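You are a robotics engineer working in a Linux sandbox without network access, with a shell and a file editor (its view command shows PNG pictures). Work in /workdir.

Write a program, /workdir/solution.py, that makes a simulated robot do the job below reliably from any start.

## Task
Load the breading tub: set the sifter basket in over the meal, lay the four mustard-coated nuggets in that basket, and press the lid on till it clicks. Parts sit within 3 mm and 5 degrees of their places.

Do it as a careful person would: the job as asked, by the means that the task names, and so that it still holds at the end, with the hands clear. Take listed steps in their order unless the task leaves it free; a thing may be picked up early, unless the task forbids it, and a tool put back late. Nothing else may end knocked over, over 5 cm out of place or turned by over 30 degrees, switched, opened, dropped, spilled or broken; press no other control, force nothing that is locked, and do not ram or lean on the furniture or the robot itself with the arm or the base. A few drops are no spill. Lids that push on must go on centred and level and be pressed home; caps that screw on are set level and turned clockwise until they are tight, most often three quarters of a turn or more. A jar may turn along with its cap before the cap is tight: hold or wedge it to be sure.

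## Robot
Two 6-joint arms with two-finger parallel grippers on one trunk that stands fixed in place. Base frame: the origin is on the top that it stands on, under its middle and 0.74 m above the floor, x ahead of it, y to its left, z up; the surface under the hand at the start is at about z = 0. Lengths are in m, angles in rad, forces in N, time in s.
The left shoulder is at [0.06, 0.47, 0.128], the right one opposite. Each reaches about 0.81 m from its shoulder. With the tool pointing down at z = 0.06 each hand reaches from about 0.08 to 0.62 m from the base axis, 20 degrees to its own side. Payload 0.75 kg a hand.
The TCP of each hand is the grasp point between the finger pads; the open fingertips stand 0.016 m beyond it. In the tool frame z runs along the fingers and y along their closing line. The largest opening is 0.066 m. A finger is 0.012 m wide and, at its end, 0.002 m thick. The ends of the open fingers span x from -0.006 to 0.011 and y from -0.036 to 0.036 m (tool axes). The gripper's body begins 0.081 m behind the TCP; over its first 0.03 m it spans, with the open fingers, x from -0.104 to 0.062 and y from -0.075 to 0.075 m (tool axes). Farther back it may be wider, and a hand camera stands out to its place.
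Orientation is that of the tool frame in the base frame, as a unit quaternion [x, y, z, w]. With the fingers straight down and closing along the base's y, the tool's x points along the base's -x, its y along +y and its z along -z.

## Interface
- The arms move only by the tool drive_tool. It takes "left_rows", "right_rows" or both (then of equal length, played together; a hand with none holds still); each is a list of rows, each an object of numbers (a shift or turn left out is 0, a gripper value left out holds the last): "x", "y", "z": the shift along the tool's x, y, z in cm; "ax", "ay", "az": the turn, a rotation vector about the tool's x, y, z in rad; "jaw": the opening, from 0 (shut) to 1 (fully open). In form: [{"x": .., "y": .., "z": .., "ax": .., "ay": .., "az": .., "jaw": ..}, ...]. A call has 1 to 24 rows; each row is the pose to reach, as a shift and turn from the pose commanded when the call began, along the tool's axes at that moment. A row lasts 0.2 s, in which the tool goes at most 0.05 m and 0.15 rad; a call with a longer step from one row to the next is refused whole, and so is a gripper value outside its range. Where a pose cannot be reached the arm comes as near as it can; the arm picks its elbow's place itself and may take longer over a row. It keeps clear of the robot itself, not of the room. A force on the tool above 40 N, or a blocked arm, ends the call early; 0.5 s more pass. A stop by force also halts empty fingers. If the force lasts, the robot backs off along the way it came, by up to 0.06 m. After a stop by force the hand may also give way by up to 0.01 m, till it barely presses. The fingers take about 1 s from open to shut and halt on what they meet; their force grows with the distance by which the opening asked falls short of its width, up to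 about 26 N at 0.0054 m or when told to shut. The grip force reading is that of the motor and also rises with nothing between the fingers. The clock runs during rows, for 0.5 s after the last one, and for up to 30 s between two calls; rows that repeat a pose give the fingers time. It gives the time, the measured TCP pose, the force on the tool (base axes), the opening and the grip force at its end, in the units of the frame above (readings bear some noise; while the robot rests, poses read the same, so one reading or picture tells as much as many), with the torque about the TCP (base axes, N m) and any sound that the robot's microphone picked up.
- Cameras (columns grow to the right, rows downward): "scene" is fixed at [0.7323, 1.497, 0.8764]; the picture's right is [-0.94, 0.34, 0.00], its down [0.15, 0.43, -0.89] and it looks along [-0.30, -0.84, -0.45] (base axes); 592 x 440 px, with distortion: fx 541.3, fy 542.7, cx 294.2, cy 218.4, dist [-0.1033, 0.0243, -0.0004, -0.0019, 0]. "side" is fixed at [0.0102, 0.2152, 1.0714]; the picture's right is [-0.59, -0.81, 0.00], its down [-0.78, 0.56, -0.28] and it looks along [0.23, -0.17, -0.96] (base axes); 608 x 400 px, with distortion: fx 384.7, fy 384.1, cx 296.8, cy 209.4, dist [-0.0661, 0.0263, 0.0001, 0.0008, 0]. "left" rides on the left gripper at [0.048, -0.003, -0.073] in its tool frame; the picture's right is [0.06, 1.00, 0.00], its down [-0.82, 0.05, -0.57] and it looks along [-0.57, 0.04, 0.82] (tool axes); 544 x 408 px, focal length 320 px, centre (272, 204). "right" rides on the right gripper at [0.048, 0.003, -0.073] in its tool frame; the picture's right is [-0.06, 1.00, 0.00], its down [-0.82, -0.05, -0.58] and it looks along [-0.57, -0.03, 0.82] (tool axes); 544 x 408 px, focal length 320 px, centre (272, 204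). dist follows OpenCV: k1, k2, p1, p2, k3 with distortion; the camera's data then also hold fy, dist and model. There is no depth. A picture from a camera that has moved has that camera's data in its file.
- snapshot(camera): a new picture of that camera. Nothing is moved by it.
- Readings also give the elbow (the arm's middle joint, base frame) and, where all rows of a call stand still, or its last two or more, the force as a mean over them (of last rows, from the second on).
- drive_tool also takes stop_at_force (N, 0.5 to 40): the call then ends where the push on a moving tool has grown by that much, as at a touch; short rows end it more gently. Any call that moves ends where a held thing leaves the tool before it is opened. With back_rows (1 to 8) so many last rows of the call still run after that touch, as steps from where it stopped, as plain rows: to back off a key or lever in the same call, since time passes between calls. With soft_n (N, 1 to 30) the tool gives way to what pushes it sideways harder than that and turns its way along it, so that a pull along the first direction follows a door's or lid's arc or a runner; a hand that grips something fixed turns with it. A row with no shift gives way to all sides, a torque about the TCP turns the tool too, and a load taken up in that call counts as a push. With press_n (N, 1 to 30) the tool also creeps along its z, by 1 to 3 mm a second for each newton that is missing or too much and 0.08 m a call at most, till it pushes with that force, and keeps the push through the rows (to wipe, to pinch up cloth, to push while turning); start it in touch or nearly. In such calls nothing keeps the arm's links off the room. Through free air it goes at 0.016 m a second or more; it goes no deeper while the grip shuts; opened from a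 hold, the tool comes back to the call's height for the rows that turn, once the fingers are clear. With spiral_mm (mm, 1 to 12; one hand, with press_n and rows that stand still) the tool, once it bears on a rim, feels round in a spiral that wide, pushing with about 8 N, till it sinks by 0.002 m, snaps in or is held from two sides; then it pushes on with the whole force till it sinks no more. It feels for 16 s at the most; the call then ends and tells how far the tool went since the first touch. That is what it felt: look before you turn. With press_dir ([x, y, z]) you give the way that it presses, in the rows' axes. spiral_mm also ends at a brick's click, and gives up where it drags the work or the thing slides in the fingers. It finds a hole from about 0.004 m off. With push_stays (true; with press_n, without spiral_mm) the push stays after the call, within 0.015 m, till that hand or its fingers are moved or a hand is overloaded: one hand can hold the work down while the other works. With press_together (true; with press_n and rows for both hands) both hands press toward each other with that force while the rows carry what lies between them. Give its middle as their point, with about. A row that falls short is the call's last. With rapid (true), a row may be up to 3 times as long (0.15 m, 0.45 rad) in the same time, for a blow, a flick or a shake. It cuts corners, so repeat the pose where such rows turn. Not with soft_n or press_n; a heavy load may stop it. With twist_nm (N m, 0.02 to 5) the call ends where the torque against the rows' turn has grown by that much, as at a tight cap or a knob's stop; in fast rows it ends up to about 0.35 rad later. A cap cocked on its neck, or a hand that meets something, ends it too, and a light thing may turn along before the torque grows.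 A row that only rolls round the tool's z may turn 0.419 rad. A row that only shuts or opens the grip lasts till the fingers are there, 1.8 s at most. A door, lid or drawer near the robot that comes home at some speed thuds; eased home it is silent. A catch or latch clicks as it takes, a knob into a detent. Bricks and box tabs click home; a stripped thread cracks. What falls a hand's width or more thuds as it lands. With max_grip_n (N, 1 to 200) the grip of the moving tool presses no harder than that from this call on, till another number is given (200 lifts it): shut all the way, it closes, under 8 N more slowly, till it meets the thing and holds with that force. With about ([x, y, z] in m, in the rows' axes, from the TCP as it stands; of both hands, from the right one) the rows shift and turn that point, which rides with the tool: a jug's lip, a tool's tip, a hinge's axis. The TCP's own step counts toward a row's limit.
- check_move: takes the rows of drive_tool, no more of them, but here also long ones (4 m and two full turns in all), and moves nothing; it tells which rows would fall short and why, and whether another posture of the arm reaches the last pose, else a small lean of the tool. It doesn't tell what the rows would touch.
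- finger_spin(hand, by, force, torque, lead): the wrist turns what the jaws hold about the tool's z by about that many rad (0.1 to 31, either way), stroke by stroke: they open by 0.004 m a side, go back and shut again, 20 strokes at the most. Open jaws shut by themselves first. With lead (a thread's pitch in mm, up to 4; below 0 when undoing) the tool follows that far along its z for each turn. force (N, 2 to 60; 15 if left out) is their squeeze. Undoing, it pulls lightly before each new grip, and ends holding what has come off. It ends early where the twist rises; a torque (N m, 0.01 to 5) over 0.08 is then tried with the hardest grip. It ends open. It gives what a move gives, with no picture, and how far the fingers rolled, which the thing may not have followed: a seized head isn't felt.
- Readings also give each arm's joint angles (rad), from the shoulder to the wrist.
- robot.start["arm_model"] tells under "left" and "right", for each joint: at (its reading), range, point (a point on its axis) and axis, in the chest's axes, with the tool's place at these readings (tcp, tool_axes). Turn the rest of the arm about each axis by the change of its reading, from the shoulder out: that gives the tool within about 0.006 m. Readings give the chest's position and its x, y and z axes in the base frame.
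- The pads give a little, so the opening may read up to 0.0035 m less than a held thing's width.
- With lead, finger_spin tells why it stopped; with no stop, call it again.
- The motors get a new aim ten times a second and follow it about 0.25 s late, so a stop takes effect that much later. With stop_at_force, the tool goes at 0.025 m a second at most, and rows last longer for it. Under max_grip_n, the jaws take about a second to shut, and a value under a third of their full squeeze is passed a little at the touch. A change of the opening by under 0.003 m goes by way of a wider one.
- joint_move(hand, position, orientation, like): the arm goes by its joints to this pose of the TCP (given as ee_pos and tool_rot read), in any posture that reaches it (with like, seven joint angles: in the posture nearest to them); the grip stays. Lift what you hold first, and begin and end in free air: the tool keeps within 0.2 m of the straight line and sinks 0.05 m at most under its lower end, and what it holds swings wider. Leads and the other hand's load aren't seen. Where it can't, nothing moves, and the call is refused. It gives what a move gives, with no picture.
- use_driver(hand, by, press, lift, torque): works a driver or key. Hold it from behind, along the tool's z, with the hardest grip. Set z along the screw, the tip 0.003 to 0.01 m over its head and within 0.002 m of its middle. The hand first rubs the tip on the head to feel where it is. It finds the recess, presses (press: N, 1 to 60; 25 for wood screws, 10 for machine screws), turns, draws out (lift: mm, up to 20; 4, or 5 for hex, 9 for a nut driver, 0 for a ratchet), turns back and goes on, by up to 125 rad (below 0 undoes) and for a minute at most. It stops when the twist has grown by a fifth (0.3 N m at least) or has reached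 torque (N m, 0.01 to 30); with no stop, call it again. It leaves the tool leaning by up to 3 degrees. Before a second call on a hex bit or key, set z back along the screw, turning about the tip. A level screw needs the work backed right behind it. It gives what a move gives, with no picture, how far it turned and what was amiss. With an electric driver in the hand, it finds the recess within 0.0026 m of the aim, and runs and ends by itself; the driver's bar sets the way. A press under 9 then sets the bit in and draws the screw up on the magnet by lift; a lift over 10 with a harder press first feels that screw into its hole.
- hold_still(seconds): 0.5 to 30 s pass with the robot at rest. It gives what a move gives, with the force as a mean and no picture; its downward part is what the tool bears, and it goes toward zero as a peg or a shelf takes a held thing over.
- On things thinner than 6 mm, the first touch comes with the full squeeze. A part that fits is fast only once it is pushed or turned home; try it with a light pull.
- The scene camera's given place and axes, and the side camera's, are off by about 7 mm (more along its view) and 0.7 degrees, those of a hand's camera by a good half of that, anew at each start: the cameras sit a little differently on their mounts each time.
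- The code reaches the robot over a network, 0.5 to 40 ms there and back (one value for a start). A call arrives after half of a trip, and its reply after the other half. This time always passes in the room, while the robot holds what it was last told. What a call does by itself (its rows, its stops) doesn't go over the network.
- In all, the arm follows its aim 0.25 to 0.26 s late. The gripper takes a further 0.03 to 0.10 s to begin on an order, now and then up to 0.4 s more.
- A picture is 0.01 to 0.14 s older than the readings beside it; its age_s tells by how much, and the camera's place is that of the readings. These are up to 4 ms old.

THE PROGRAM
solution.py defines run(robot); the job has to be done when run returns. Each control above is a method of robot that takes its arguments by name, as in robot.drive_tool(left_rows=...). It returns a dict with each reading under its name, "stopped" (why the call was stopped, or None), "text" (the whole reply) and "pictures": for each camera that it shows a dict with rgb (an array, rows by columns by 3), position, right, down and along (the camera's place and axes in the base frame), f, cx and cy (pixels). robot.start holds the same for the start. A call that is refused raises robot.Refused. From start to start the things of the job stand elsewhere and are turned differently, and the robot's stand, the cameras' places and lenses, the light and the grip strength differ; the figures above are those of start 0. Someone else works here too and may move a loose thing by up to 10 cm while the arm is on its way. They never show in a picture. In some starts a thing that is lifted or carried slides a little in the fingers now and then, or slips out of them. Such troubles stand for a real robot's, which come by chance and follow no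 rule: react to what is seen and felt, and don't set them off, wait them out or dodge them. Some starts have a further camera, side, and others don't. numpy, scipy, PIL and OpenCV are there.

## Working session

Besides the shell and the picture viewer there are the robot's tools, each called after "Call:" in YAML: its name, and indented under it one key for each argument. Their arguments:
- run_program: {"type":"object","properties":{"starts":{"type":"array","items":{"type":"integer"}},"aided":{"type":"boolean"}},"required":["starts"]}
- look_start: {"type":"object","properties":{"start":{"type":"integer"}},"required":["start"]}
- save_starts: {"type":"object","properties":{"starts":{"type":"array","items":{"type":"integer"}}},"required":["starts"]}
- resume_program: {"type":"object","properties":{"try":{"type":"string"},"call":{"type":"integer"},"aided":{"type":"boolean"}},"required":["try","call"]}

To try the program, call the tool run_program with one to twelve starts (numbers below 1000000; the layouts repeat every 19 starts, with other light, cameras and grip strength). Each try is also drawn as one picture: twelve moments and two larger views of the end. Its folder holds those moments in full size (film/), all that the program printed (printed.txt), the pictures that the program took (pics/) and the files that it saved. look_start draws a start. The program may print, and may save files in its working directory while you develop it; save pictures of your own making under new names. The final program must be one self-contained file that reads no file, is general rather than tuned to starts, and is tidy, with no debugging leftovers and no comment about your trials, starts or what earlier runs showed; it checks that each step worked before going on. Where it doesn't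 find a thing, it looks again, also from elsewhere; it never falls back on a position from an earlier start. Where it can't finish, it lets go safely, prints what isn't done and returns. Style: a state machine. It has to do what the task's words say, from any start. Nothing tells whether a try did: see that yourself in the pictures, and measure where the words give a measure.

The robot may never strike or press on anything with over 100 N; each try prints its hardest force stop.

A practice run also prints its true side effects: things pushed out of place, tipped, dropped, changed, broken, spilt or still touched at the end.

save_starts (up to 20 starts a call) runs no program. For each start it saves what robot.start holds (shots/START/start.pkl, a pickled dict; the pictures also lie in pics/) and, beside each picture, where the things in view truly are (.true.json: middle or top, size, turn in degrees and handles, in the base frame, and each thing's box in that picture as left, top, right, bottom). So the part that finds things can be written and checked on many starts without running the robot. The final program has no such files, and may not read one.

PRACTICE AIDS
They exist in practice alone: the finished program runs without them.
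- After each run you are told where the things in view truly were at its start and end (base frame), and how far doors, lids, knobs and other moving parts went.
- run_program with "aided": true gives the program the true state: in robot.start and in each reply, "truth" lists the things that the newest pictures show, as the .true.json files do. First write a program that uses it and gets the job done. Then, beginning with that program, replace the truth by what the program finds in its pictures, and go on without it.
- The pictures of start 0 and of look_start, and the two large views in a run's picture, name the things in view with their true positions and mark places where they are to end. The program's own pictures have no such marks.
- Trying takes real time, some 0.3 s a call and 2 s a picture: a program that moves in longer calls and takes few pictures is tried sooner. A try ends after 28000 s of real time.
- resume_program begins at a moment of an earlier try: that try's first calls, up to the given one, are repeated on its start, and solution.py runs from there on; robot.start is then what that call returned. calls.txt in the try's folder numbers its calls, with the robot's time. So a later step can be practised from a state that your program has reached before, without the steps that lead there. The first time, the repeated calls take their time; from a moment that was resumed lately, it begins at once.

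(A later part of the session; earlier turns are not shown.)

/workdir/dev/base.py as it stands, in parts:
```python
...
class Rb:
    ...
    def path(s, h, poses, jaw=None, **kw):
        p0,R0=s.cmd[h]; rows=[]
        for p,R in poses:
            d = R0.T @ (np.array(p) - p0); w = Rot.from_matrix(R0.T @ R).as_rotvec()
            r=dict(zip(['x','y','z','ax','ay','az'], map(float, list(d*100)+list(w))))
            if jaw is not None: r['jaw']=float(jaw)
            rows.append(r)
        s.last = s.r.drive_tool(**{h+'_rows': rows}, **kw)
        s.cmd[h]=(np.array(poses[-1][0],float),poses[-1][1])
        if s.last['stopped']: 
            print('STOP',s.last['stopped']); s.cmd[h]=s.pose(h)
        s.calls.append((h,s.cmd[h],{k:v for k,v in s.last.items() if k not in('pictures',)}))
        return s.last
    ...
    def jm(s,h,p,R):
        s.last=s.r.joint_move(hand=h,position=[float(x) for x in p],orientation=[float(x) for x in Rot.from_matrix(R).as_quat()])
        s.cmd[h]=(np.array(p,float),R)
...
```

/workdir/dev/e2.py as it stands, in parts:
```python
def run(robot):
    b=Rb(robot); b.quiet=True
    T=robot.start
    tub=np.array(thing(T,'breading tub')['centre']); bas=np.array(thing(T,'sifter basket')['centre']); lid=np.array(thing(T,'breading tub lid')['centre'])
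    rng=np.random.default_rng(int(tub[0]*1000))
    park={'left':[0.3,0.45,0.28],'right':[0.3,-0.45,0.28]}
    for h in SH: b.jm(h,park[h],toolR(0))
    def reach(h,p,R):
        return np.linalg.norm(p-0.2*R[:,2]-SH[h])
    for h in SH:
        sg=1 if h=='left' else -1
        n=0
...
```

View /workdir/tmp/a.png

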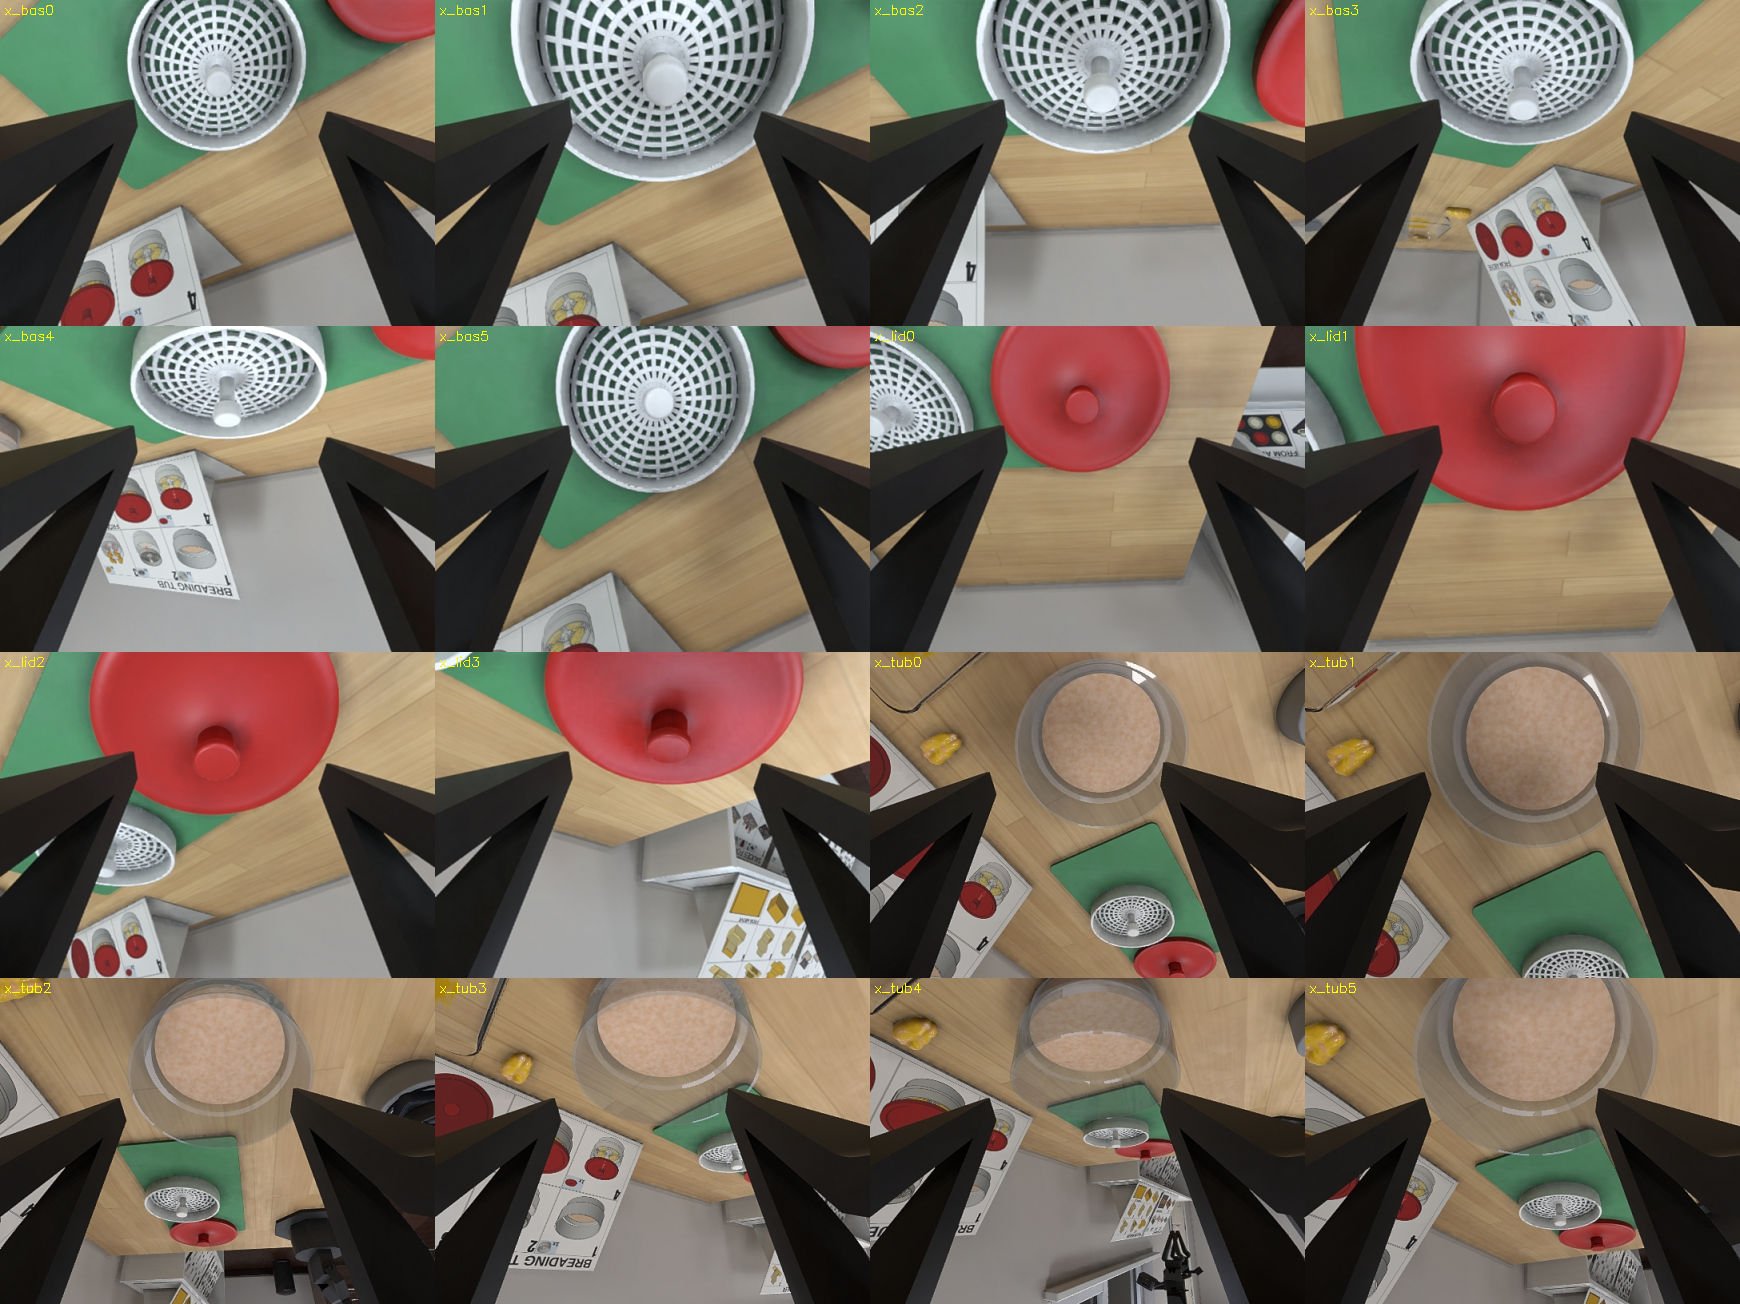

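```bash
cd /workdir/runs/004_start14; python3 -c "
import cv2,numpy as np
def z(f,x,y,w,h,s=3): 
    a=cv2.imread(f)[y:y+h,x:x+w].astype(float); lo,hi=np.percentile(a,[3,99.5]); a=np.clip((a-lo)/(hi-lo)*255,0,255).astype('uint8')
    return cv2.resize(a,None,fx=s,fy=s,interpolation=cv2.INTER_CUBIC)
cv2.imwrite('../../tmp/a.png',np.vstack([np.hstack([z('x_tub0.png',150,0,280,230),z('x_tub2.png',135,0,280,230)]),np.hstack([z('x_tub4.png',140,0,280,160),z('x_bas4.png',145,0,280,160)])]))"
```

```text
(no output)
```

View /workdir/tmp/a.png

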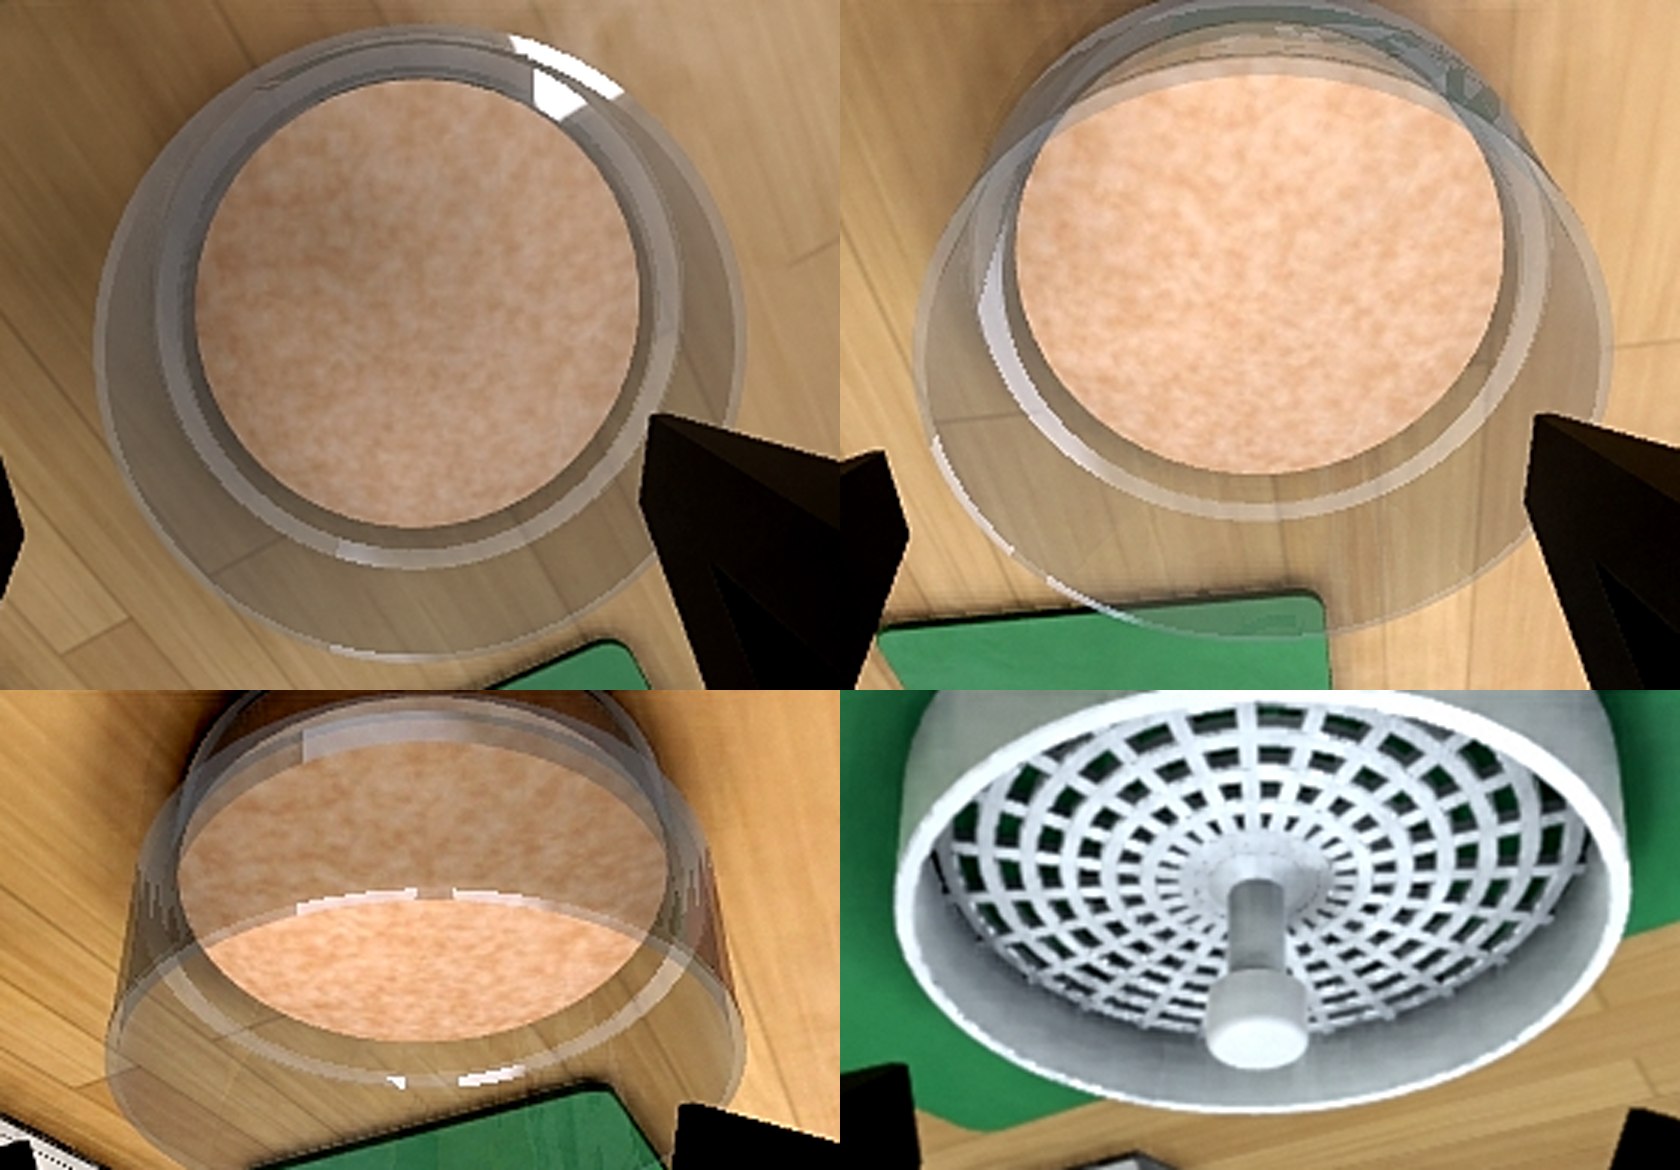

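```bash
cd /workdir; cat > dev/cal.py <<'E'
import sys; sys.path.insert(0,'/workdir/dev')
import numpy as np, cv2, pickle
from scipy.optimize import least_squares, minimize
from scipy.spatial.transform import Rotation as Rot
from scipy.ndimage import map_coordinates, gaussian_filter
np.set_printoptions(precision=4,suppress=True,linewidth=160)
def camR(p): 
    M=np.array([p['right'],p['down'],p['along']],float); U,_,V=np.linalg.svd(M); return U@V
def proj(p,X):
    Y=(X-p['position'])@camR(p).T; return Y[...,:2]/Y[...,2:]*p['f']+[p['cx']-.5,p['cy']-.5]
def ringpts(x,r,z,a):
    R=Rot.from_rotvec([x[3],x[4],0]).as_matrix()
    return x[:3]+np.stack([r*np.cos(a),r*np.sin(a),np.full_like(a,z)],-1)@R.T
def feats(p):
    L=np.log(p['rgb'].astype(float)+12)
    return {'lum':L.mean(2),'pink':L[...,0]-1.5*L[...,1]+.5*L[...,2]+.25*L.mean(2),'grey':L[...,2]-L[...,0],'red':L[...,0]-L[...,1],'white':L.min(2),'ledge':L[...,2]-.5*L[...,0]}
def fingermask(p):
    g=cv2.GaussianBlur(p['rgb'].max(2),(0,0),1.5)<62
    n,l=cv2.connectedComponents(g.astype('uint8')); keep=np.unique(np.r_[l[200:,0],l[200:,-1],l[-1]]); keep=keep[keep>0]
    return cv2.dilate(np.isin(l,keep).astype('uint8'),np.ones((9,9)))>0
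def edges(p,F,mask,x,ring,L,N=120):
    r,z,f,sg=ring[:4]
    a=np.arange(N)*2*np.pi/N
    u=proj(p,ringpts(x,r,z,a)); t=proj(p,ringpts(x,r,z,a+.01))-u; t/=np.linalg.norm(t,axis=1)[:,None]
    n=np.c_[t[:,1],-t[:,0]]; n*=np.sign(((proj(p,ringpts(x,r*1.01,z,a))-u)*n).sum(1))[:,None]
    s=np.arange(-L-1,L+1.01,.5)
    G=u[:,None,None]+s[None,:,None,None]*n[:,None,None]+np.arange(-2,3)[None,None,:,None]*t[:,None,None]
    pr=map_coordinates(F[f],[G[...,1],G[...,0]],order=1,mode='nearest').mean(2)
    g=sg*(pr[:,:-2]-pr[:,2:]); g=gaussian_filter(g,(0,1)); s=s[1:-1]
    k=g[:,1:-1].argmax(1)+1; i=np.arange(N); y0,y1,y2=g[i,k-1],g[i,k],g[i,k+1]
    d=s[k]+.25*(y0-y2)/np.minimum(y0-2*y1+y2,-1e-9)
    e=u+d[:,None]*n; H,W=mask.shape
    ok=(e[:,0]>3)&(e[:,0]<W-4)&(e[:,1]>3)&(e[:,1]<H-4)&(y1>=y0)&(y1>=y2)&(y1>.01)
    ok&=~mask[np.clip(e[:,1],0,H-1).astype(int),np.clip(e[:,0],0,W-1).astype(int)]
    if len(ring)>4:
        v=p['position']-x[:3]; c=np.cos(a-np.arctan2(v[1],v[0])); ok&=ring[4](c)
    return a[ok],e[ok],n[ok]
def resid(p,x,r,z,E):
    a,e,n=E; return ((proj(p,ringpts(x,r,z,a))-e)*n).sum(1)
def fit(p,F,mask,x,rings,Ls,prior=0.1):
    for L in Ls:
        Es=[edges(p,F,mask,x,rg,L) for rg in rings]
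        f=lambda x: np.concatenate([resid(p,x,rg[0],rg[1],E) for rg,E in zip(rings,Es)]+[x[3:]/prior])
        x=least_squares(f,x,loss='cauchy',f_scale=max(.4,L/8)).x
    return x,Es
def load(runs,pre):
    out=[]
    for run in runs:
        for name,cam,r,last in pickle.load(open(f'/workdir/runs/{run}/log.pkl','rb')):
            if name.startswith(pre): out.append((run,name,cam,r['pictures'][cam],r['truth'],last))
    return out
def coarse(p,F,mask,x,ring):
    G=gaussian_filter(F[ring[2]],2); a=np.arange(90)*2*np.pi/90; best=(-9,x)
    for dx in np.arange(-.04,.041,.004):
        for dy in np.arange(-.04,.041,.004):
            y=x+[dx,dy,0,0,0]; u=proj(p,ringpts(y,ring[0]*.94,ring[1],a)); v=proj(p,ringpts(y,ring[0]*1.06,ring[1],a))
            d=ring[3]*(map_coordinates(G,u.T[::-1],order=0,mode='nearest')-map_coordinates(G,v.T[::-1],order=0,mode='nearest'))
            d*=map_coordinates(~mask,v.T[::-1],order=0,mode='constant')
            s=np.clip(d,-.1,.1).sum()
            if s>best[0]: best=(s,y)
    return best[1]
def draw(p,x,rings,Es=None,s=2):
    im=cv2.resize(p['rgb'][:,:,::-1].copy(),None,fx=s,fy=s,interpolation=cv2.INTER_CUBIC)
    for rg in rings:
        for u in proj(p,ringpts(x,rg[0],rg[1],np.arange(60)*np.pi/30)):
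            cv2.circle(im,tuple(((u+.5)*s-.5).round().astype(int)),1,(255,0,0),-1)
    return im
def bundle(D,xs,rings,free,Ls=(3,2,2,1.5)):
    rings=[list(r) for r in rings]
    for L in Ls:
        Es=[[edges(d['p'],d['F'],d['m'],x,rg,L) for rg in rings] for d,x in zip(D,xs)]
        def unpack(v):
            rr=[list(r) for r in rings]
            for k,(i,j) in enumerate(free): rr[i][j]=v[k]
            return rr,v[len(free):].reshape(-1,5)
        def f(v):
            rr,X=unpack(v)
            return np.concatenate([resid(d['p'],x,rg[0],rg[1],E) for d,x,EE in zip(D,X,Es) for rg,E in zip(rr,EE)])
        v=least_squares(f,np.r_[[rings[i][j] for i,j in free],np.ravel(xs)],loss='cauchy',f_scale=.4,max_nfev=15,x_scale='jac').x
        rings,xs=unpack(v)
        print(L,[(round(r[0],4),round(r[1],4)) for r in rings],np.median(np.abs(f(v))))
    return rings,xs
def report(d,x,c):
    # rotation that makes the fitted axis upright, and the implied error of the TCP
    p=d['p']; R=Rot.from_rotvec([x[3],x[4],0]).as_matrix(); tcp=np.array(d['last'][d['cam']+'_ee_pos'])
    print(d['run'],d['name'],'tilt',np.round(np.degrees(x[3:]),1),'tcp err',np.round((c+R.T@(tcp-x[:3])-tcp)*1000,1),'q',d['last'][d['cam']+'_joint angles'])
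E
cat > dev/cal_tub.py <<'E'
from cal import *
runs=['004_start0','004_start6','004_start14']
rings=[(.072,.02,'pink',1),(.0905,.092,'grey',1)]
D=[];xs=[];ims=[]
for run,name,cam,p,T,last in load(runs,'tub'):
    c=np.array([t for t in T if t['name']=='breading tub'][0]['centre'])*[1,1,0]
    F=feats(p); m=fingermask(p); x=coarse(p,F,m,np.r_[c,0,0],rings[0])
    x,Es=fit(p,F,m,x,rings[:1],(10,6,3)); x,Es=fit(p,F,m,x,rings,(8,5,3))
    D.append(dict(p=p,F=F,m=m,run=run,name=name,cam=cam,last=last,c=c)); xs.append(x)
rings,xs=bundle(D,xs,rings,[(0,0),(0,1)],(5,4,3,2))
for d,x in zip(D,xs): report(d,x,d['c']); ims.append(draw(d['p'],x,rings,s=1)[:240,110:450])
cv2.imwrite('/workdir/tmp/a.png',np.vstack([np.hstack(ims[i:i+6]) for i in (0,6,12)]))
pickle.dump((D,xs,rings),open('/workdir/tmp/tub.pkl','wb'))
E
cd dev; time python3 cal_tub.py
```

```text
5 [(np.float64(0.0736), np.float64(0.0192)), (0.0905, 0.092)] 0.19898589887636253
4 [(np.float64(0.0752), np.float64(0.0205)), (0.0905, 0.092)] 0.16017297454120763
3 [(np.float64(0.0756), np.float64(0.0221)), (0.0905, 0.092)] 0.11981643154732226
2 [(np.float64(0.0756), np.float64(0.0223)), (0.0905, 0.092)] 0.10911480862644876
004_start0 tub0 tilt [0.9 2. ] tcp err [ 4.9 -5.  -3.7] q [0.993, 0.168, 0.0, 1.18, 0.0, 1.817, 0.01]
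004_start0 tub1 tilt [1.3 2.9] tcp err [ 0.1 -3.4 -3.4] q [0.995, 0.494, 0.0, 0.876, 0.0, 1.983, 0.002]
004_start0 tub2 tilt [0.8 0.1] tcp err [ 9.6 -3.8 -4.2] q [0.792, -0.176, 0.0, 1.761, 0.176, 1.309, -0.618]
004_start0 tub3 tilt [-1.7  0. ] tcp err [ 7.5 -8.7 -1.2] q [1.272, -0.405, 0.0, 2.089, -0.314, 1.04, 0.688]
004_start0 tub4 tilt [-3.7  2.5] tcp err [ -4.8 -19.1 -18.7] q [0.991, -0.744, 0.0, 2.442, 0.003, 0.726, 0.002]
004_start0 tub5 tilt [-0.2  0.3] tcp err [ 5.6 -6.  -3. ] q [0.991, -0.122, 0.0, 1.859, -0.002, 1.086, 0.003]
004_start6 tub0 tilt [ 0.2 -2.1] tcp err [ 0.6 -6.4  9.9] q [0.997, 0.229, 0.0, 1.1, 0.0, 1.838, 0.007]
004_start6 tub1 tilt [ 0.5 -1.6] tcp err [-0.4 -4.3 11.8] q [0.993, 0.515, 0.0, 0.841, 0.002, 1.976, 0.005]
004_start6 tub2 tilt [-0.3 -3.3] tcp err [ 3.4 -8.6  8.2] q [0.812, -0.164, 0.0, 1.77, 0.171, 1.265, -0.616]
004_start6 tub3 tilt [-3.  -0.7] tcp err [ -8.9 -27.   -4.3] q [1.279, -0.389, 0.0, 2.098, -0.335, 0.997, 0.703]
004_start6 tub4 tilt [-4.6 -1.8] tcp err [ -8.1 -32.5 -11.7] q [1.019, -0.716, 0.0, 2.452, -0.026, 0.663, 0.033]
004_start6 tub5 tilt [-0.4 -3.2] tcp err [ 0.8 -9.7  7.3] q [0.998, -0.103, 0.0, 1.847, 0.0, 1.061, 0.003]
004_start14 tub0 tilt [2.7 1.1] tcp err [ 0.3 -0.6 -1.6] q [1.082, 0.061, 0.0, 1.323, -0.002, 1.784, 0.007]
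004_start14 tub1 tilt [2.6 1.1] tcp err [-0.4 -1.6  0.6] q [1.086, 0.393, 0.0, 1.037, -0.003, 1.946, 0.003]
004_start14 tub2 tilt [-1.3  2. ] tcp err [ -8.2 -24.1  -8.1] q [0.874, -0.241, 0.0, 1.81, 0.171, 1.353, -0.627]
004_start14 tub3 tilt [2.6 1.8] tcp err [ 3.6  1.6 -0.6] q [1.389, -0.473, 0.0, 2.121, -0.302, 1.105, 0.684]
004_start14 tub4 tilt [-0.7  3.6] tcp err [-10.8 -15.8 -17.7] q [1.073, -0.836, 0.0, 2.447, 0.014, 0.846, -0.017]
004_start14 tub5 tilt [2.9 1.2] tcp err [-0.3 -0.8 -2.2] q [1.08, -0.192, 0.0, 1.913, 0.0, 1.133, -0.005]
real	0m52.521s
user	0m57.376s
sys	0m1.531s
```

View /workdir/tmp/a.png

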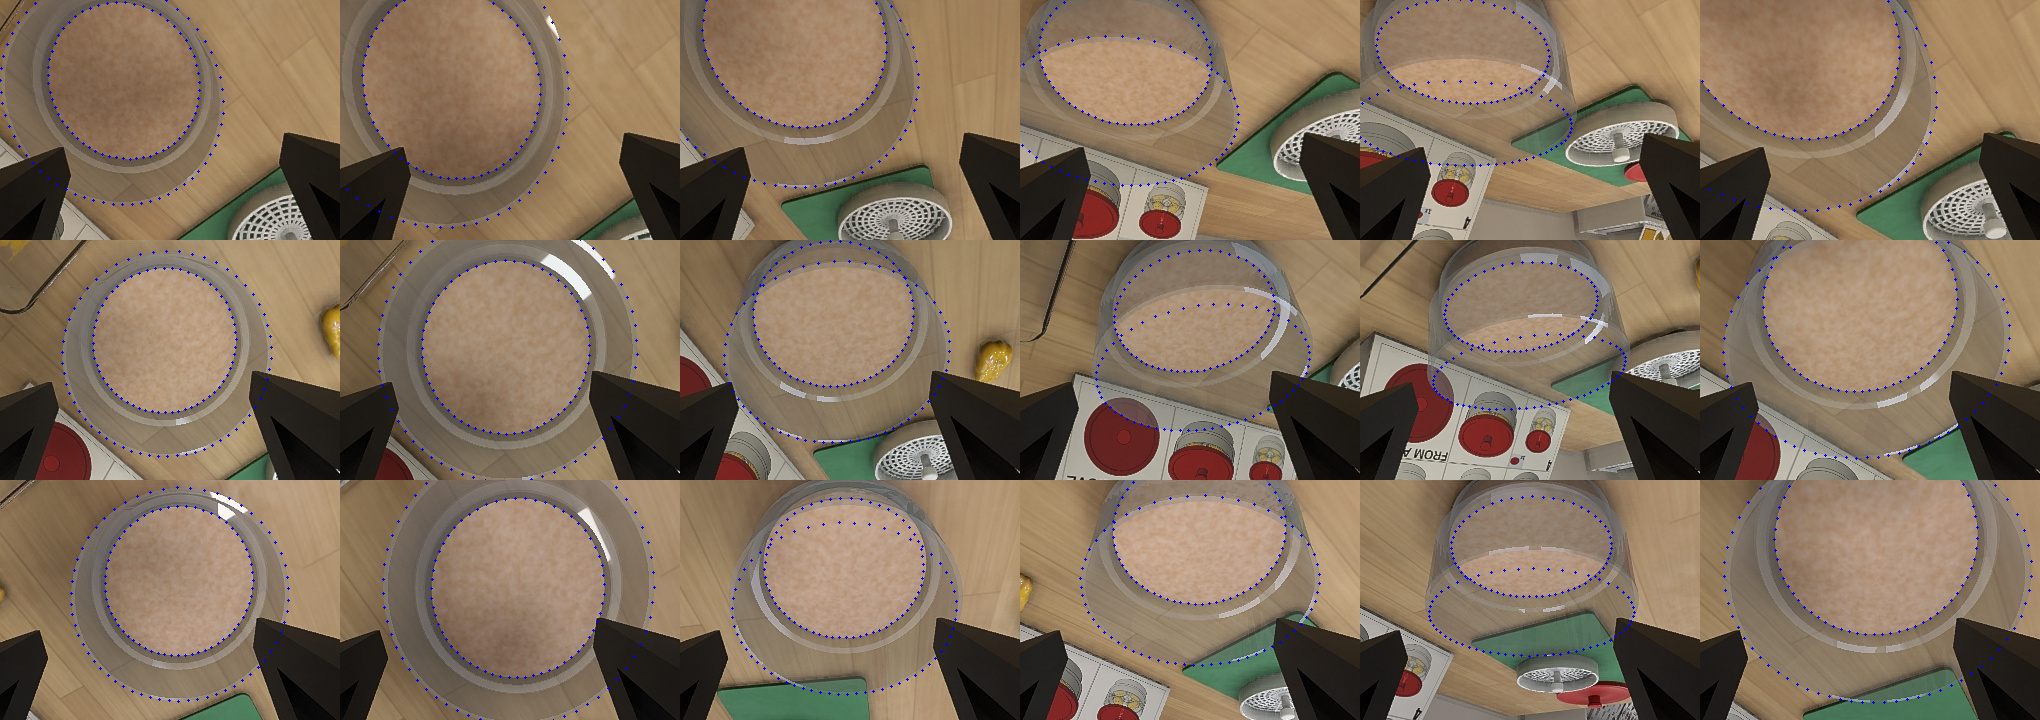

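```bash
cd /workdir/dev; cat > cal_tub2.py <<'E'
from cal import *
D,xs,rings=pickle.load(open('/workdir/tmp/tub.pkl','rb'))
rings=[(.0757,.0225,'pink',1),(.0905,.092,'grey',1)]
xs=np.array(xs)
for i,d in enumerate(D):
    b=xs[i//6*6].copy()
    # start from the steep view's error, carried with the camera
    p0=D[i//6*6]; t0=np.array(p0['last']['right_ee_pos']); t1=np.array(d['last']['right_ee_pos']); R=Rot.from_rotvec([b[3],b[4],0]).as_matrix()
    e=p0['c']+R.T@(t0-b[:3])-t0; x=np.r_[t1-R@(t1+e-d['c']),b[3:]]
    x,_=fit(d['p'],d['F'],d['m'],x,rings[:1],(6,3),prior=.01); x,_=fit(d['p'],d['F'],d['m'],x,rings,(5,3,2)); xs[i]=x
rings=[(.0757,.0225,'pink',1),(.0905,.092,'grey',1,lambda c:c<.2)]
rings,xs=bundle(D,xs,rings,[(0,0),(0,1)],(3,2,2))
for d,x in zip(D,xs): report(d,x,d['c'])
pickle.dump((D,xs,[r[:4] for r in rings]),open('/workdir/tmp/tub2.pkl','wb'))
rs=np.arange(.068,.096,.0002); zs=np.arange(-.005,.1,.0005); a=np.arange(90)*2*np.pi/90
M=np.zeros((len(zs),len(rs)))
for d,x in zip(D,xs):
    G=np.log(d['p']['rgb'].astype(float)+12); g=[np.gradient(gaussian_filter(G[...,k],.5)) for k in range(3)]
    for i,z in enumerate(zs):
        U=np.array([proj(d['p'],ringpts(x,r,z,a)) for r in rs]); n=U[-1]-U[0]; t=np.roll(U[60],1,0)-np.roll(U[60],-1,0); nn=np.c_[t[:,1],-t[:,0]]; nn/=np.linalg.norm(nn,axis=1)[:,None]
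        v=sum((map_coordinates(gg[1],[U[...,1],U[...,0]],order=1)*nn[:,0]+map_coordinates(gg[0],[U[...,1],U[...,0]],order=1)*nn[:,1])**2 for gg in g)
        M[i]+=np.minimum(np.sqrt(v),.08).mean(1)
im=cv2.applyColorMap(((M-M.min())/(M.max()-M.min())*255).astype('uint8'),cv2.COLORMAP_JET)[::-1]
cv2.imwrite('/workdir/tmp/a.png',cv2.resize(im,None,fx=3,fy=3,interpolation=0))
from scipy.ndimage import maximum_filter
for i,j in zip(*np.nonzero((M==maximum_filter(M,(9,7)))&(M>M.min()+.3*(M.max()-M.min())))): print('peak r %.4f z %.4f %.2f'%(rs[j],zs[i],M[i,j]))
E
time python3 cal_tub2.py
```

```text
3 [(np.float64(0.0757), np.float64(0.0221)), (0.0905, 0.092)] 0.07961763118658781
2 [(np.float64(0.0757), np.float64(0.0221)), (0.0905, 0.092)] 0.07527273775335035
2 [(np.float64(0.0757), np.float64(0.022)), (0.0905, 0.092)] 0.076339917813192
004_start0 tub0 tilt [0.9 2.1] tcp err [ 4.2 -5.  -3.6] q [0.993, 0.168, 0.0, 1.18, 0.0, 1.817, 0.01]
004_start0 tub1 tilt [1.2 2.9] tcp err [ 0.  -3.7 -3.2] q [0.995, 0.494, 0.0, 0.876, 0.0, 1.983, 0.002]
004_start0 tub2 tilt [0.7 0.2] tcp err [ 9.3 -4.5 -4.3] q [0.792, -0.176, 0.0, 1.761, 0.176, 1.309, -0.618]
004_start0 tub3 tilt [-1.9  0.3] tcp err [ 6.2 -9.7 -2.2] q [1.272, -0.405, 0.0, 2.089, -0.314, 1.04, 0.688]
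004_start0 tub4 tilt [-1.3 -1.2] tcp err [10.3 -8.2 -2.8] q [0.991, -0.744, 0.0, 2.442, 0.003, 0.726, 0.002]
004_start0 tub5 tilt [-0.3  0.4] tcp err [ 4.9 -6.6 -3.2] q [0.991, -0.122, 0.0, 1.859, -0.002, 1.086, 0.003]
004_start6 tub0 tilt [ 0.2 -1.9] tcp err [-0.1 -6.9 10. ] q [0.997, 0.229, 0.0, 1.1, 0.0, 1.838, 0.007]
004_start6 tub1 tilt [ 0.5 -1.5] tcp err [-0.8 -4.2 11.9] q [0.993, 0.515, 0.0, 0.841, 0.002, 1.976, 0.005]
004_start6 tub2 tilt [-0.8 -3.2] tcp err [  2.9 -10.5   7.3] q [0.812, -0.164, 0.0, 1.77, 0.171, 1.265, -0.616]
004_start6 tub3 tilt [ 2.7 -5.6] tcp err [18.   2.7 11.5] q [1.279, -0.389, 0.0, 2.098, -0.335, 0.997, 0.703]
004_start6 tub4 tilt [ 2.5 -5.6] tcp err [13.9  6.3 13.2] q [1.019, -0.716, 0.0, 2.452, -0.026, 0.663, 0.033]
004_start6 tub5 tilt [-0.6 -3. ] tcp err [  0.1 -10.8   6.8] q [0.998, -0.103, 0.0, 1.847, 0.0, 1.061, 0.003]
004_start14 tub0 tilt [2.5 1.2] tcp err [-0.2 -1.7 -1.6] q [1.082, 0.061, 0.0, 1.323, -0.002, 1.784, 0.007]
004_start14 tub1 tilt [2.6 1.1] tcp err [-0.4 -1.5  0.7] q [1.086, 0.393, 0.0, 1.037, -0.003, 1.946, 0.003]
004_start14 tub2 tilt [2.3 0.9] tcp err [-2.8 -4.  -4. ] q [0.874, -0.241, 0.0, 1.81, 0.171, 1.353, -0.627]
004_start14 tub3 tilt [2.4 1.9] tcp err [ 3.1  0.6 -1. ] q [1.389, -0.473, 0.0, 2.121, -0.302, 1.105, 0.684]
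004_start14 tub4 tilt [2.7 1.3] tcp err [-1.4  0.3 -3.6] q [1.073, -0.836, 0.0, 2.447, 0.014, 0.846, -0.017]
004_start14 tub5 tilt [2.8 1.2] tcp err [-0.4 -1.  -2.1] q [1.08, -0.192, 0.0, 1.913, 0.0, 1.133, -0.005]
peak r 0.0756 z 0.0220 1.24
peak r 0.0796 z 0.0335 1.09
peak r 0.0876 z 0.0345 1.00
peak r 0.0770 z 0.0370 1.12
peak r 0.0854 z 0.0370 1.04
peak r 0.0680 z 0.0470 0.58
peak r 0.0712 z 0.0520 0.64
peak r 0.0784 z 0.0545 0.54
peak r 0.0764 z 0.0560 0.54
peak r 0.0738 z 0.0575 0.54
peak r 0.0878 z 0.0910 0.95
peak r 0.0910 z 0.0910 0.98
real	2m50.704s
user	2m53.844s
sys	0m1.212s
```

View /workdir/tmp/a.png

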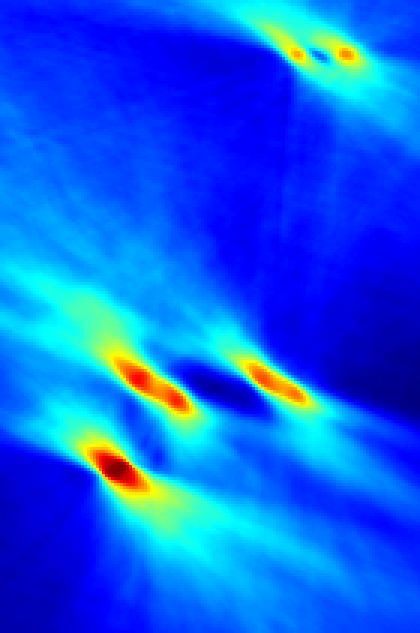

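```bash
cd /workdir/dev; cat >> cal.py <<'E'
def ringmap(D,xs,rs,zs,sel=None,signed=None):
    a=np.arange(72)*2*np.pi/72; M=np.zeros((len(zs),len(rs)))
    for d,x in zip(D,xs):
        p=d['p']; G=gaussian_filter(np.log(p['rgb'].astype(np.float32)+12).mean(2),.5); gy,gx=np.gradient(G); gx=gx*~d['m']; gy=gy*~d['m']
        R=Rot.from_rotvec([x[3],x[4],0]).as_matrix(); v=p['position']-x[:3]; c=np.cos(a-np.arctan2(v[1],v[0])); aa=a if sel is None else a[sel(c)]
        def P(aa): return proj(p,x[:3]+np.stack(np.broadcast_arrays(rs[None,:,None]*np.cos(aa),rs[None,:,None]*np.sin(aa),zs[:,None,None]),-1)@R.T)
        U=P(aa); t=P(aa+.01)-U; t/=np.linalg.norm(t,axis=-1,keepdims=True)
        val=map_coordinates(gx,[U[...,1],U[...,0]],order=1)*t[...,1]-map_coordinates(gy,[U[...,1],U[...,0]],order=1)*t[...,0]
        M+=np.minimum(np.abs(val),signed or .15).mean(-1)
    from scipy.ndimage import maximum_filter
    for i,j in zip(*np.nonzero((M==maximum_filter(M,(9,7)))&(M>M.min()+.35*(M.max()-M.min())))): print('(r %.4f z %.4f %.2f)'%(rs[j],zs[i],M[i,j]),end=' ')
    print()
    return cv2.applyColorMap(((M-M.min())/(M.max()-M.min())*255).astype('uint8'),cv2.COLORMAP_JET)[::-1]
E
cat > cal_bl.py <<'E'
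from cal import *
runs=['004_start0','004_start6','004_start14']
out=[]
for pre,nm,ring in [('bas','sifter basket',(.0825,.028,'white',1,lambda c:c<.5)),('lid','breading tub lid',(.0975,.012,'red',1))]:
    D=[];xs=[];ims=[]
    for run,name,cam,p,T,last in load(runs,pre):
        t=[t for t in T if t['name']==nm][0]; c=np.array(t['centre']); c[2]=t['foot_top_z'][0]
        F=feats(p); m=fingermask(p); x=coarse(p,F,m,np.r_[c,0,0],ring)
        x,Es=fit(p,F,m,x,[ring],(10,6),prior=.02); x,Es=fit(p,F,m,x,[ring[:4]],(4,3,2))
        d=dict(p=p,F=F,m=m,run=run,name=name,cam=cam,last=last,c=c); D.append(d); xs.append(x); report(d,x,c)
    pickle.dump((D,xs),open(f'/workdir/tmp/{pre}.pkl','wb'))
    out.append(ringmap(D,xs,np.arange(.002,.1,.0002),np.arange(-.005,.055,.0004),signed=.15 if pre=='bas' else .03))
cv2.imwrite('/workdir/tmp/a.png',cv2.resize(np.vstack(out),None,fx=2,fy=2,interpolation=0))
E
time python3 cal_bl.py | cut -c1-900
```

```text
004_start0 bas0 tilt [-1.7  3.1] tcp err [ -2.  -13.1  -1.2] q [0.892, 0.094, 0.0, 1.529, 0.0, 1.545, 0.0]
004_start0 bas1 tilt [-1.6  2.8] tcp err [ -1.3 -12.6  -1.2] q [0.895, 0.234, 0.0, 1.637, 0.0, 1.281, 0.002]
004_start0 bas2 tilt [-1.4  2.9] tcp err [  0.  -19.9   2.6] q [1.051, -0.035, 0.0, 1.958, -0.209, 1.002, 0.744]
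004_start0 bas3 tilt [-2.9  3.1] tcp err [-10.5  -9.2  -1.8] q [0.581, -0.201, 0.0, 2.173, 0.466, 0.874, -1.065]
004_start0 bas4 tilt [-0.8  0.9] tcp err [ 11.5 -25.8   0.4] q [0.89, -0.579, 0.0, 2.562, 0.007, 0.469, -0.009]
004_start0 bas5 tilt [-1.6  2.4] tcp err [ -0.6 -12.2  -3.8] q [0.904, 0.438, 0.0, 1.105, 0.0, 1.873, 0.005]
004_start6 bas0 tilt [-1.8 -0.3] tcp err [ 2.8  1.1 -6.7] q [0.981, -0.182, 0.0, 1.826, 0.0, 1.511, 0.003]
004_start6 bas1 tilt [-1.7 -0.4] tcp err [ 3.4  2.4 -5.6] q [0.981, -0.026, 0.0, 1.967, 0.0, 1.208, 0.003]
004_start6 bas2 tilt [-2.1  0.1] tcp err [ 6.8  0.3 -5.9] q [1.189, -0.312, 0.0, 2.236, -0.225, 1.005, 0.805]
004_start6 bas3 tilt [-1.7 -0.1] tcp err [-3.3 -3.6 -6.6] q [0.539, -0.469, 0.0, 2.403, 0.489, 0.965, -1.176]
004_start6 bas4 tilt [-2.7  0.4] tcp err [ 2.8 -5.  -6.4] q [0.976, -0.988, 0.0, 2.735, 0.0, 0.709, -0.005]
004_start6 bas5 tilt [-0.6 -0.2] tcp err [ 1.4  6.1 -5.7] q [0.974, 0.124, 0.0, 1.555, 0.002, 1.728, -0.009]
004_start14 bas0 tilt [-0.4  3.5] tcp err [  2.1 -12.1  -4.4] q [0.613, -0.003, 0.0, 1.637, 0.002, 1.534, 0.0]
004_start14 bas1 tilt [-0.4  3.4] tcp err [  1.9 -11.4  -5.1] q [0.618, 0.15, 0.0, 1.752, 0.002, 1.25, 0.002]
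004_start14 bas2 tilt [0. 3.] tcp err [  5.2 -14.4  -1.5] q [0.782, -0.126, 0.0, 2.059, -0.215, 0.998, 0.763]
004_start14 bas3 tilt [-1.9  3. ] tcp err [-2.3 -8.5 -3.7] q [0.262, -0.288, 0.0, 2.26, 0.482, 0.892, -1.108]
004_start14 bas4 tilt [-0.4  3.4] tcp err [ -0.5 -16.3   4.5] q [0.616, -0.703, 0.0, 2.63, 0.002, 0.525, -0.003]
004_start14 bas5 tilt [0.2 4. ] tcp err [ -0.6  -9.1 -10.5] q [0.621, 0.333, 0.0, 1.269, 0.002, 1.81, 0.005]
(r 0.0514 z -0.0050 1.15) (r 0.0610 z -0.0050 1.13) (r 0.0782 z -0.0050 1.22) (r 0.0202 z -0.0030 0.72) (r 0.0782 z 0.0014 1.33) (r 0.0244 z 0.0034 1.23) (r 0.0288 z 0.0034 1.51) (r 0.0714 z 0.0034 1.64) (r 0.0192 z 0.0038 0.87) (r 0.0338 z 0.0038 1.63) (r 0.0382 z 0.0038 1.78) (r 0.0434 z 0.0038 1.78) (r 0.0476 z 0.0038 1.88) (r 0.0620 z 0.0038 1.74) (r 0.0524 z 0.0042 1.82) (r 0.0568 z 0.0042 1.88) (r 0.0660 z 0.0046 1.82) (r 0.0752 z 0.0050 1.71) (r 0.0068 z 0.0070 0.76) (r 0.0760 z 0.0090 0.99) (r 0.0602 z 0.0094 1.36) (r 0.0338 z 0.0118 1.18) (r 0.0428 z 0.0122 1.30) (r 0.0610 z 0.0122 1.31) (r 0.0288 z 0.0126 1.06) (r 0.0376 z 0.0126 1.26) (r 0.0516 z 0.0126 1.33) (r 0.0638 z 0.0142 1.43) (r 0.0296 z 0.0154 1.07) (r 0.0340 z 0.0154 1.14) (r 0.0382 z 0.0154 1.26) (r 0.0502 z 0.0154 1.42) (r 0.0590 z 0.0158 1.40) (r 0.0546 z 0.0162 1.53) (r 0.0454 z 0.0166 1.44) (r 0.0410 z 0.0170 1.
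004_start0 lid0 tilt [-2.5  2.5] tcp err [-1.4 -3.7  6.6] q [0.367, -0.464, 0.0, 1.986, -0.003, 1.639, 0.012]
004_start0 lid1 tilt [-2.5  2.2] tcp err [ 0.9 -5.2  5. ] q [0.361, -0.271, 0.0, 2.241, -0.002, 1.183, 0.003]
004_start0 lid2 tilt [-1.8  2.6] tcp err [-19.4  13.4   2.9] q [-0.093, -0.503, 0.0, 2.344, 0.297, 1.232, -1.337]
004_start0 lid3 tilt [-1.   2.5] tcp err [  9.1 -21.4  12. ] q [1.119, -0.511, 0.0, 2.445, -0.522, 1.255, 1.737]
004_start6 lid0 tilt [ 0.  -1.9] tcp err [2.8 3.  0.4] q [0.058, -0.597, 0.0, 2.08, -0.002, 1.669, 0.01]
004_start6 lid1 tilt [-0.4 -1.7] tcp err [ 2.   1.3 -1.5] q [0.051, -0.379, 0.0, 2.344, -0.002, 1.182, 0.007]
004_start6 lid2 tilt [2.1 1.7] tcp err [-16.1   8.3  -3.7] q [-0.492, -0.616, 0.0, 2.412, 0.297, 1.299, -1.412]
004_start6 lid3 tilt [-1.9 -0.7] tcp err [9.1 3.5 1.9] q [0.956, -0.602, 0.0, 2.498, -0.503, 1.351, 1.84]
004_start14 lid0 tilt [-1.9  3.4] tcp err [ 3.  -3.6 -1.1] q [0.056, -0.307, 0.0, 1.862, 0.0, 1.606, 0.003]
004_start14 lid1 tilt [-2.   3.3] tcp err [ 3.5 -4.3 -1. ] q [0.054, -0.105, 0.0, 2.082, 0.0, 1.171, 0.0]
004_start14 lid2 tilt [-1.8 -0.5] tcp err [2.7 6.6 5.2] q [-0.307, -0.335, 0.0, 2.22, 0.295, 1.168, -1.264]
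004_start14 lid3 tilt [-0.3  2.7] tcp err [ 10.1 -10.3   4.3] q [0.654, -0.368, 0.0, 2.34, -0.534, 1.148, 1.618]
(r 0.0052 z -0.0050 0.20) (r 0.0096 z -0.0050 0.22) (r 0.0122 z -0.0050 0.23) (r 0.0136 z -0.0050 0.23) (r 0.0020 z -0.0034 0.18) (r 0.0150 z -0.0030 0.23) (r 0.0136 z -0.0014 0.22) (r 0.0078 z -0.0010 0.21) (r 0.0092 z -0.0010 0.21) (r 0.0162 z 0.0022 0.22) (r 0.0094 z 0.0026 0.20) (r 0.0110 z 0.0026 0.20) (r 0.0020 z 0.0046 0.13) (r 0.0984 z 0.0046 0.18) (r 0.0148 z 0.0050 0.22) (r 0.0960 z 0.0070 0.19) (r 0.0108 z 0.0078 0.21) (r 0.0280 z 0.0086 0.13) (r 0.0968 z 0.0130 0.23) (r 0.0892 z 0.0138 0.18) (r 0.0158 z 0.0150 0.24) (r 0.0872 z 0.0154 0.19) (r 0.0020 z 0.0170 0.12) (r 0.0916 z 0.0174 0.19) (r 0.0892 z 0.0178 0.18) (r 0.0902 z 0.0186 0.18) (r 0.0032 z 0.0194 0.13) (r 0.0858 z 0.0202 0.19) (r 0.0052 z 0.0214 0.13) (r 0.0054 z 0.0238 0.13) (r 0.0022 z 0.0242 0.14) (r 0.0038 z 0.0262 0.13) (r 0.0290 z 0.0266 0.12) (r 0.0270 z 0.0286 0.14) (r 0.0178 z 0.0342 0.27) (r 0.0286 z 0.03
real	2m23.960s
user	1m53.577s
sys	0m30.412s
```

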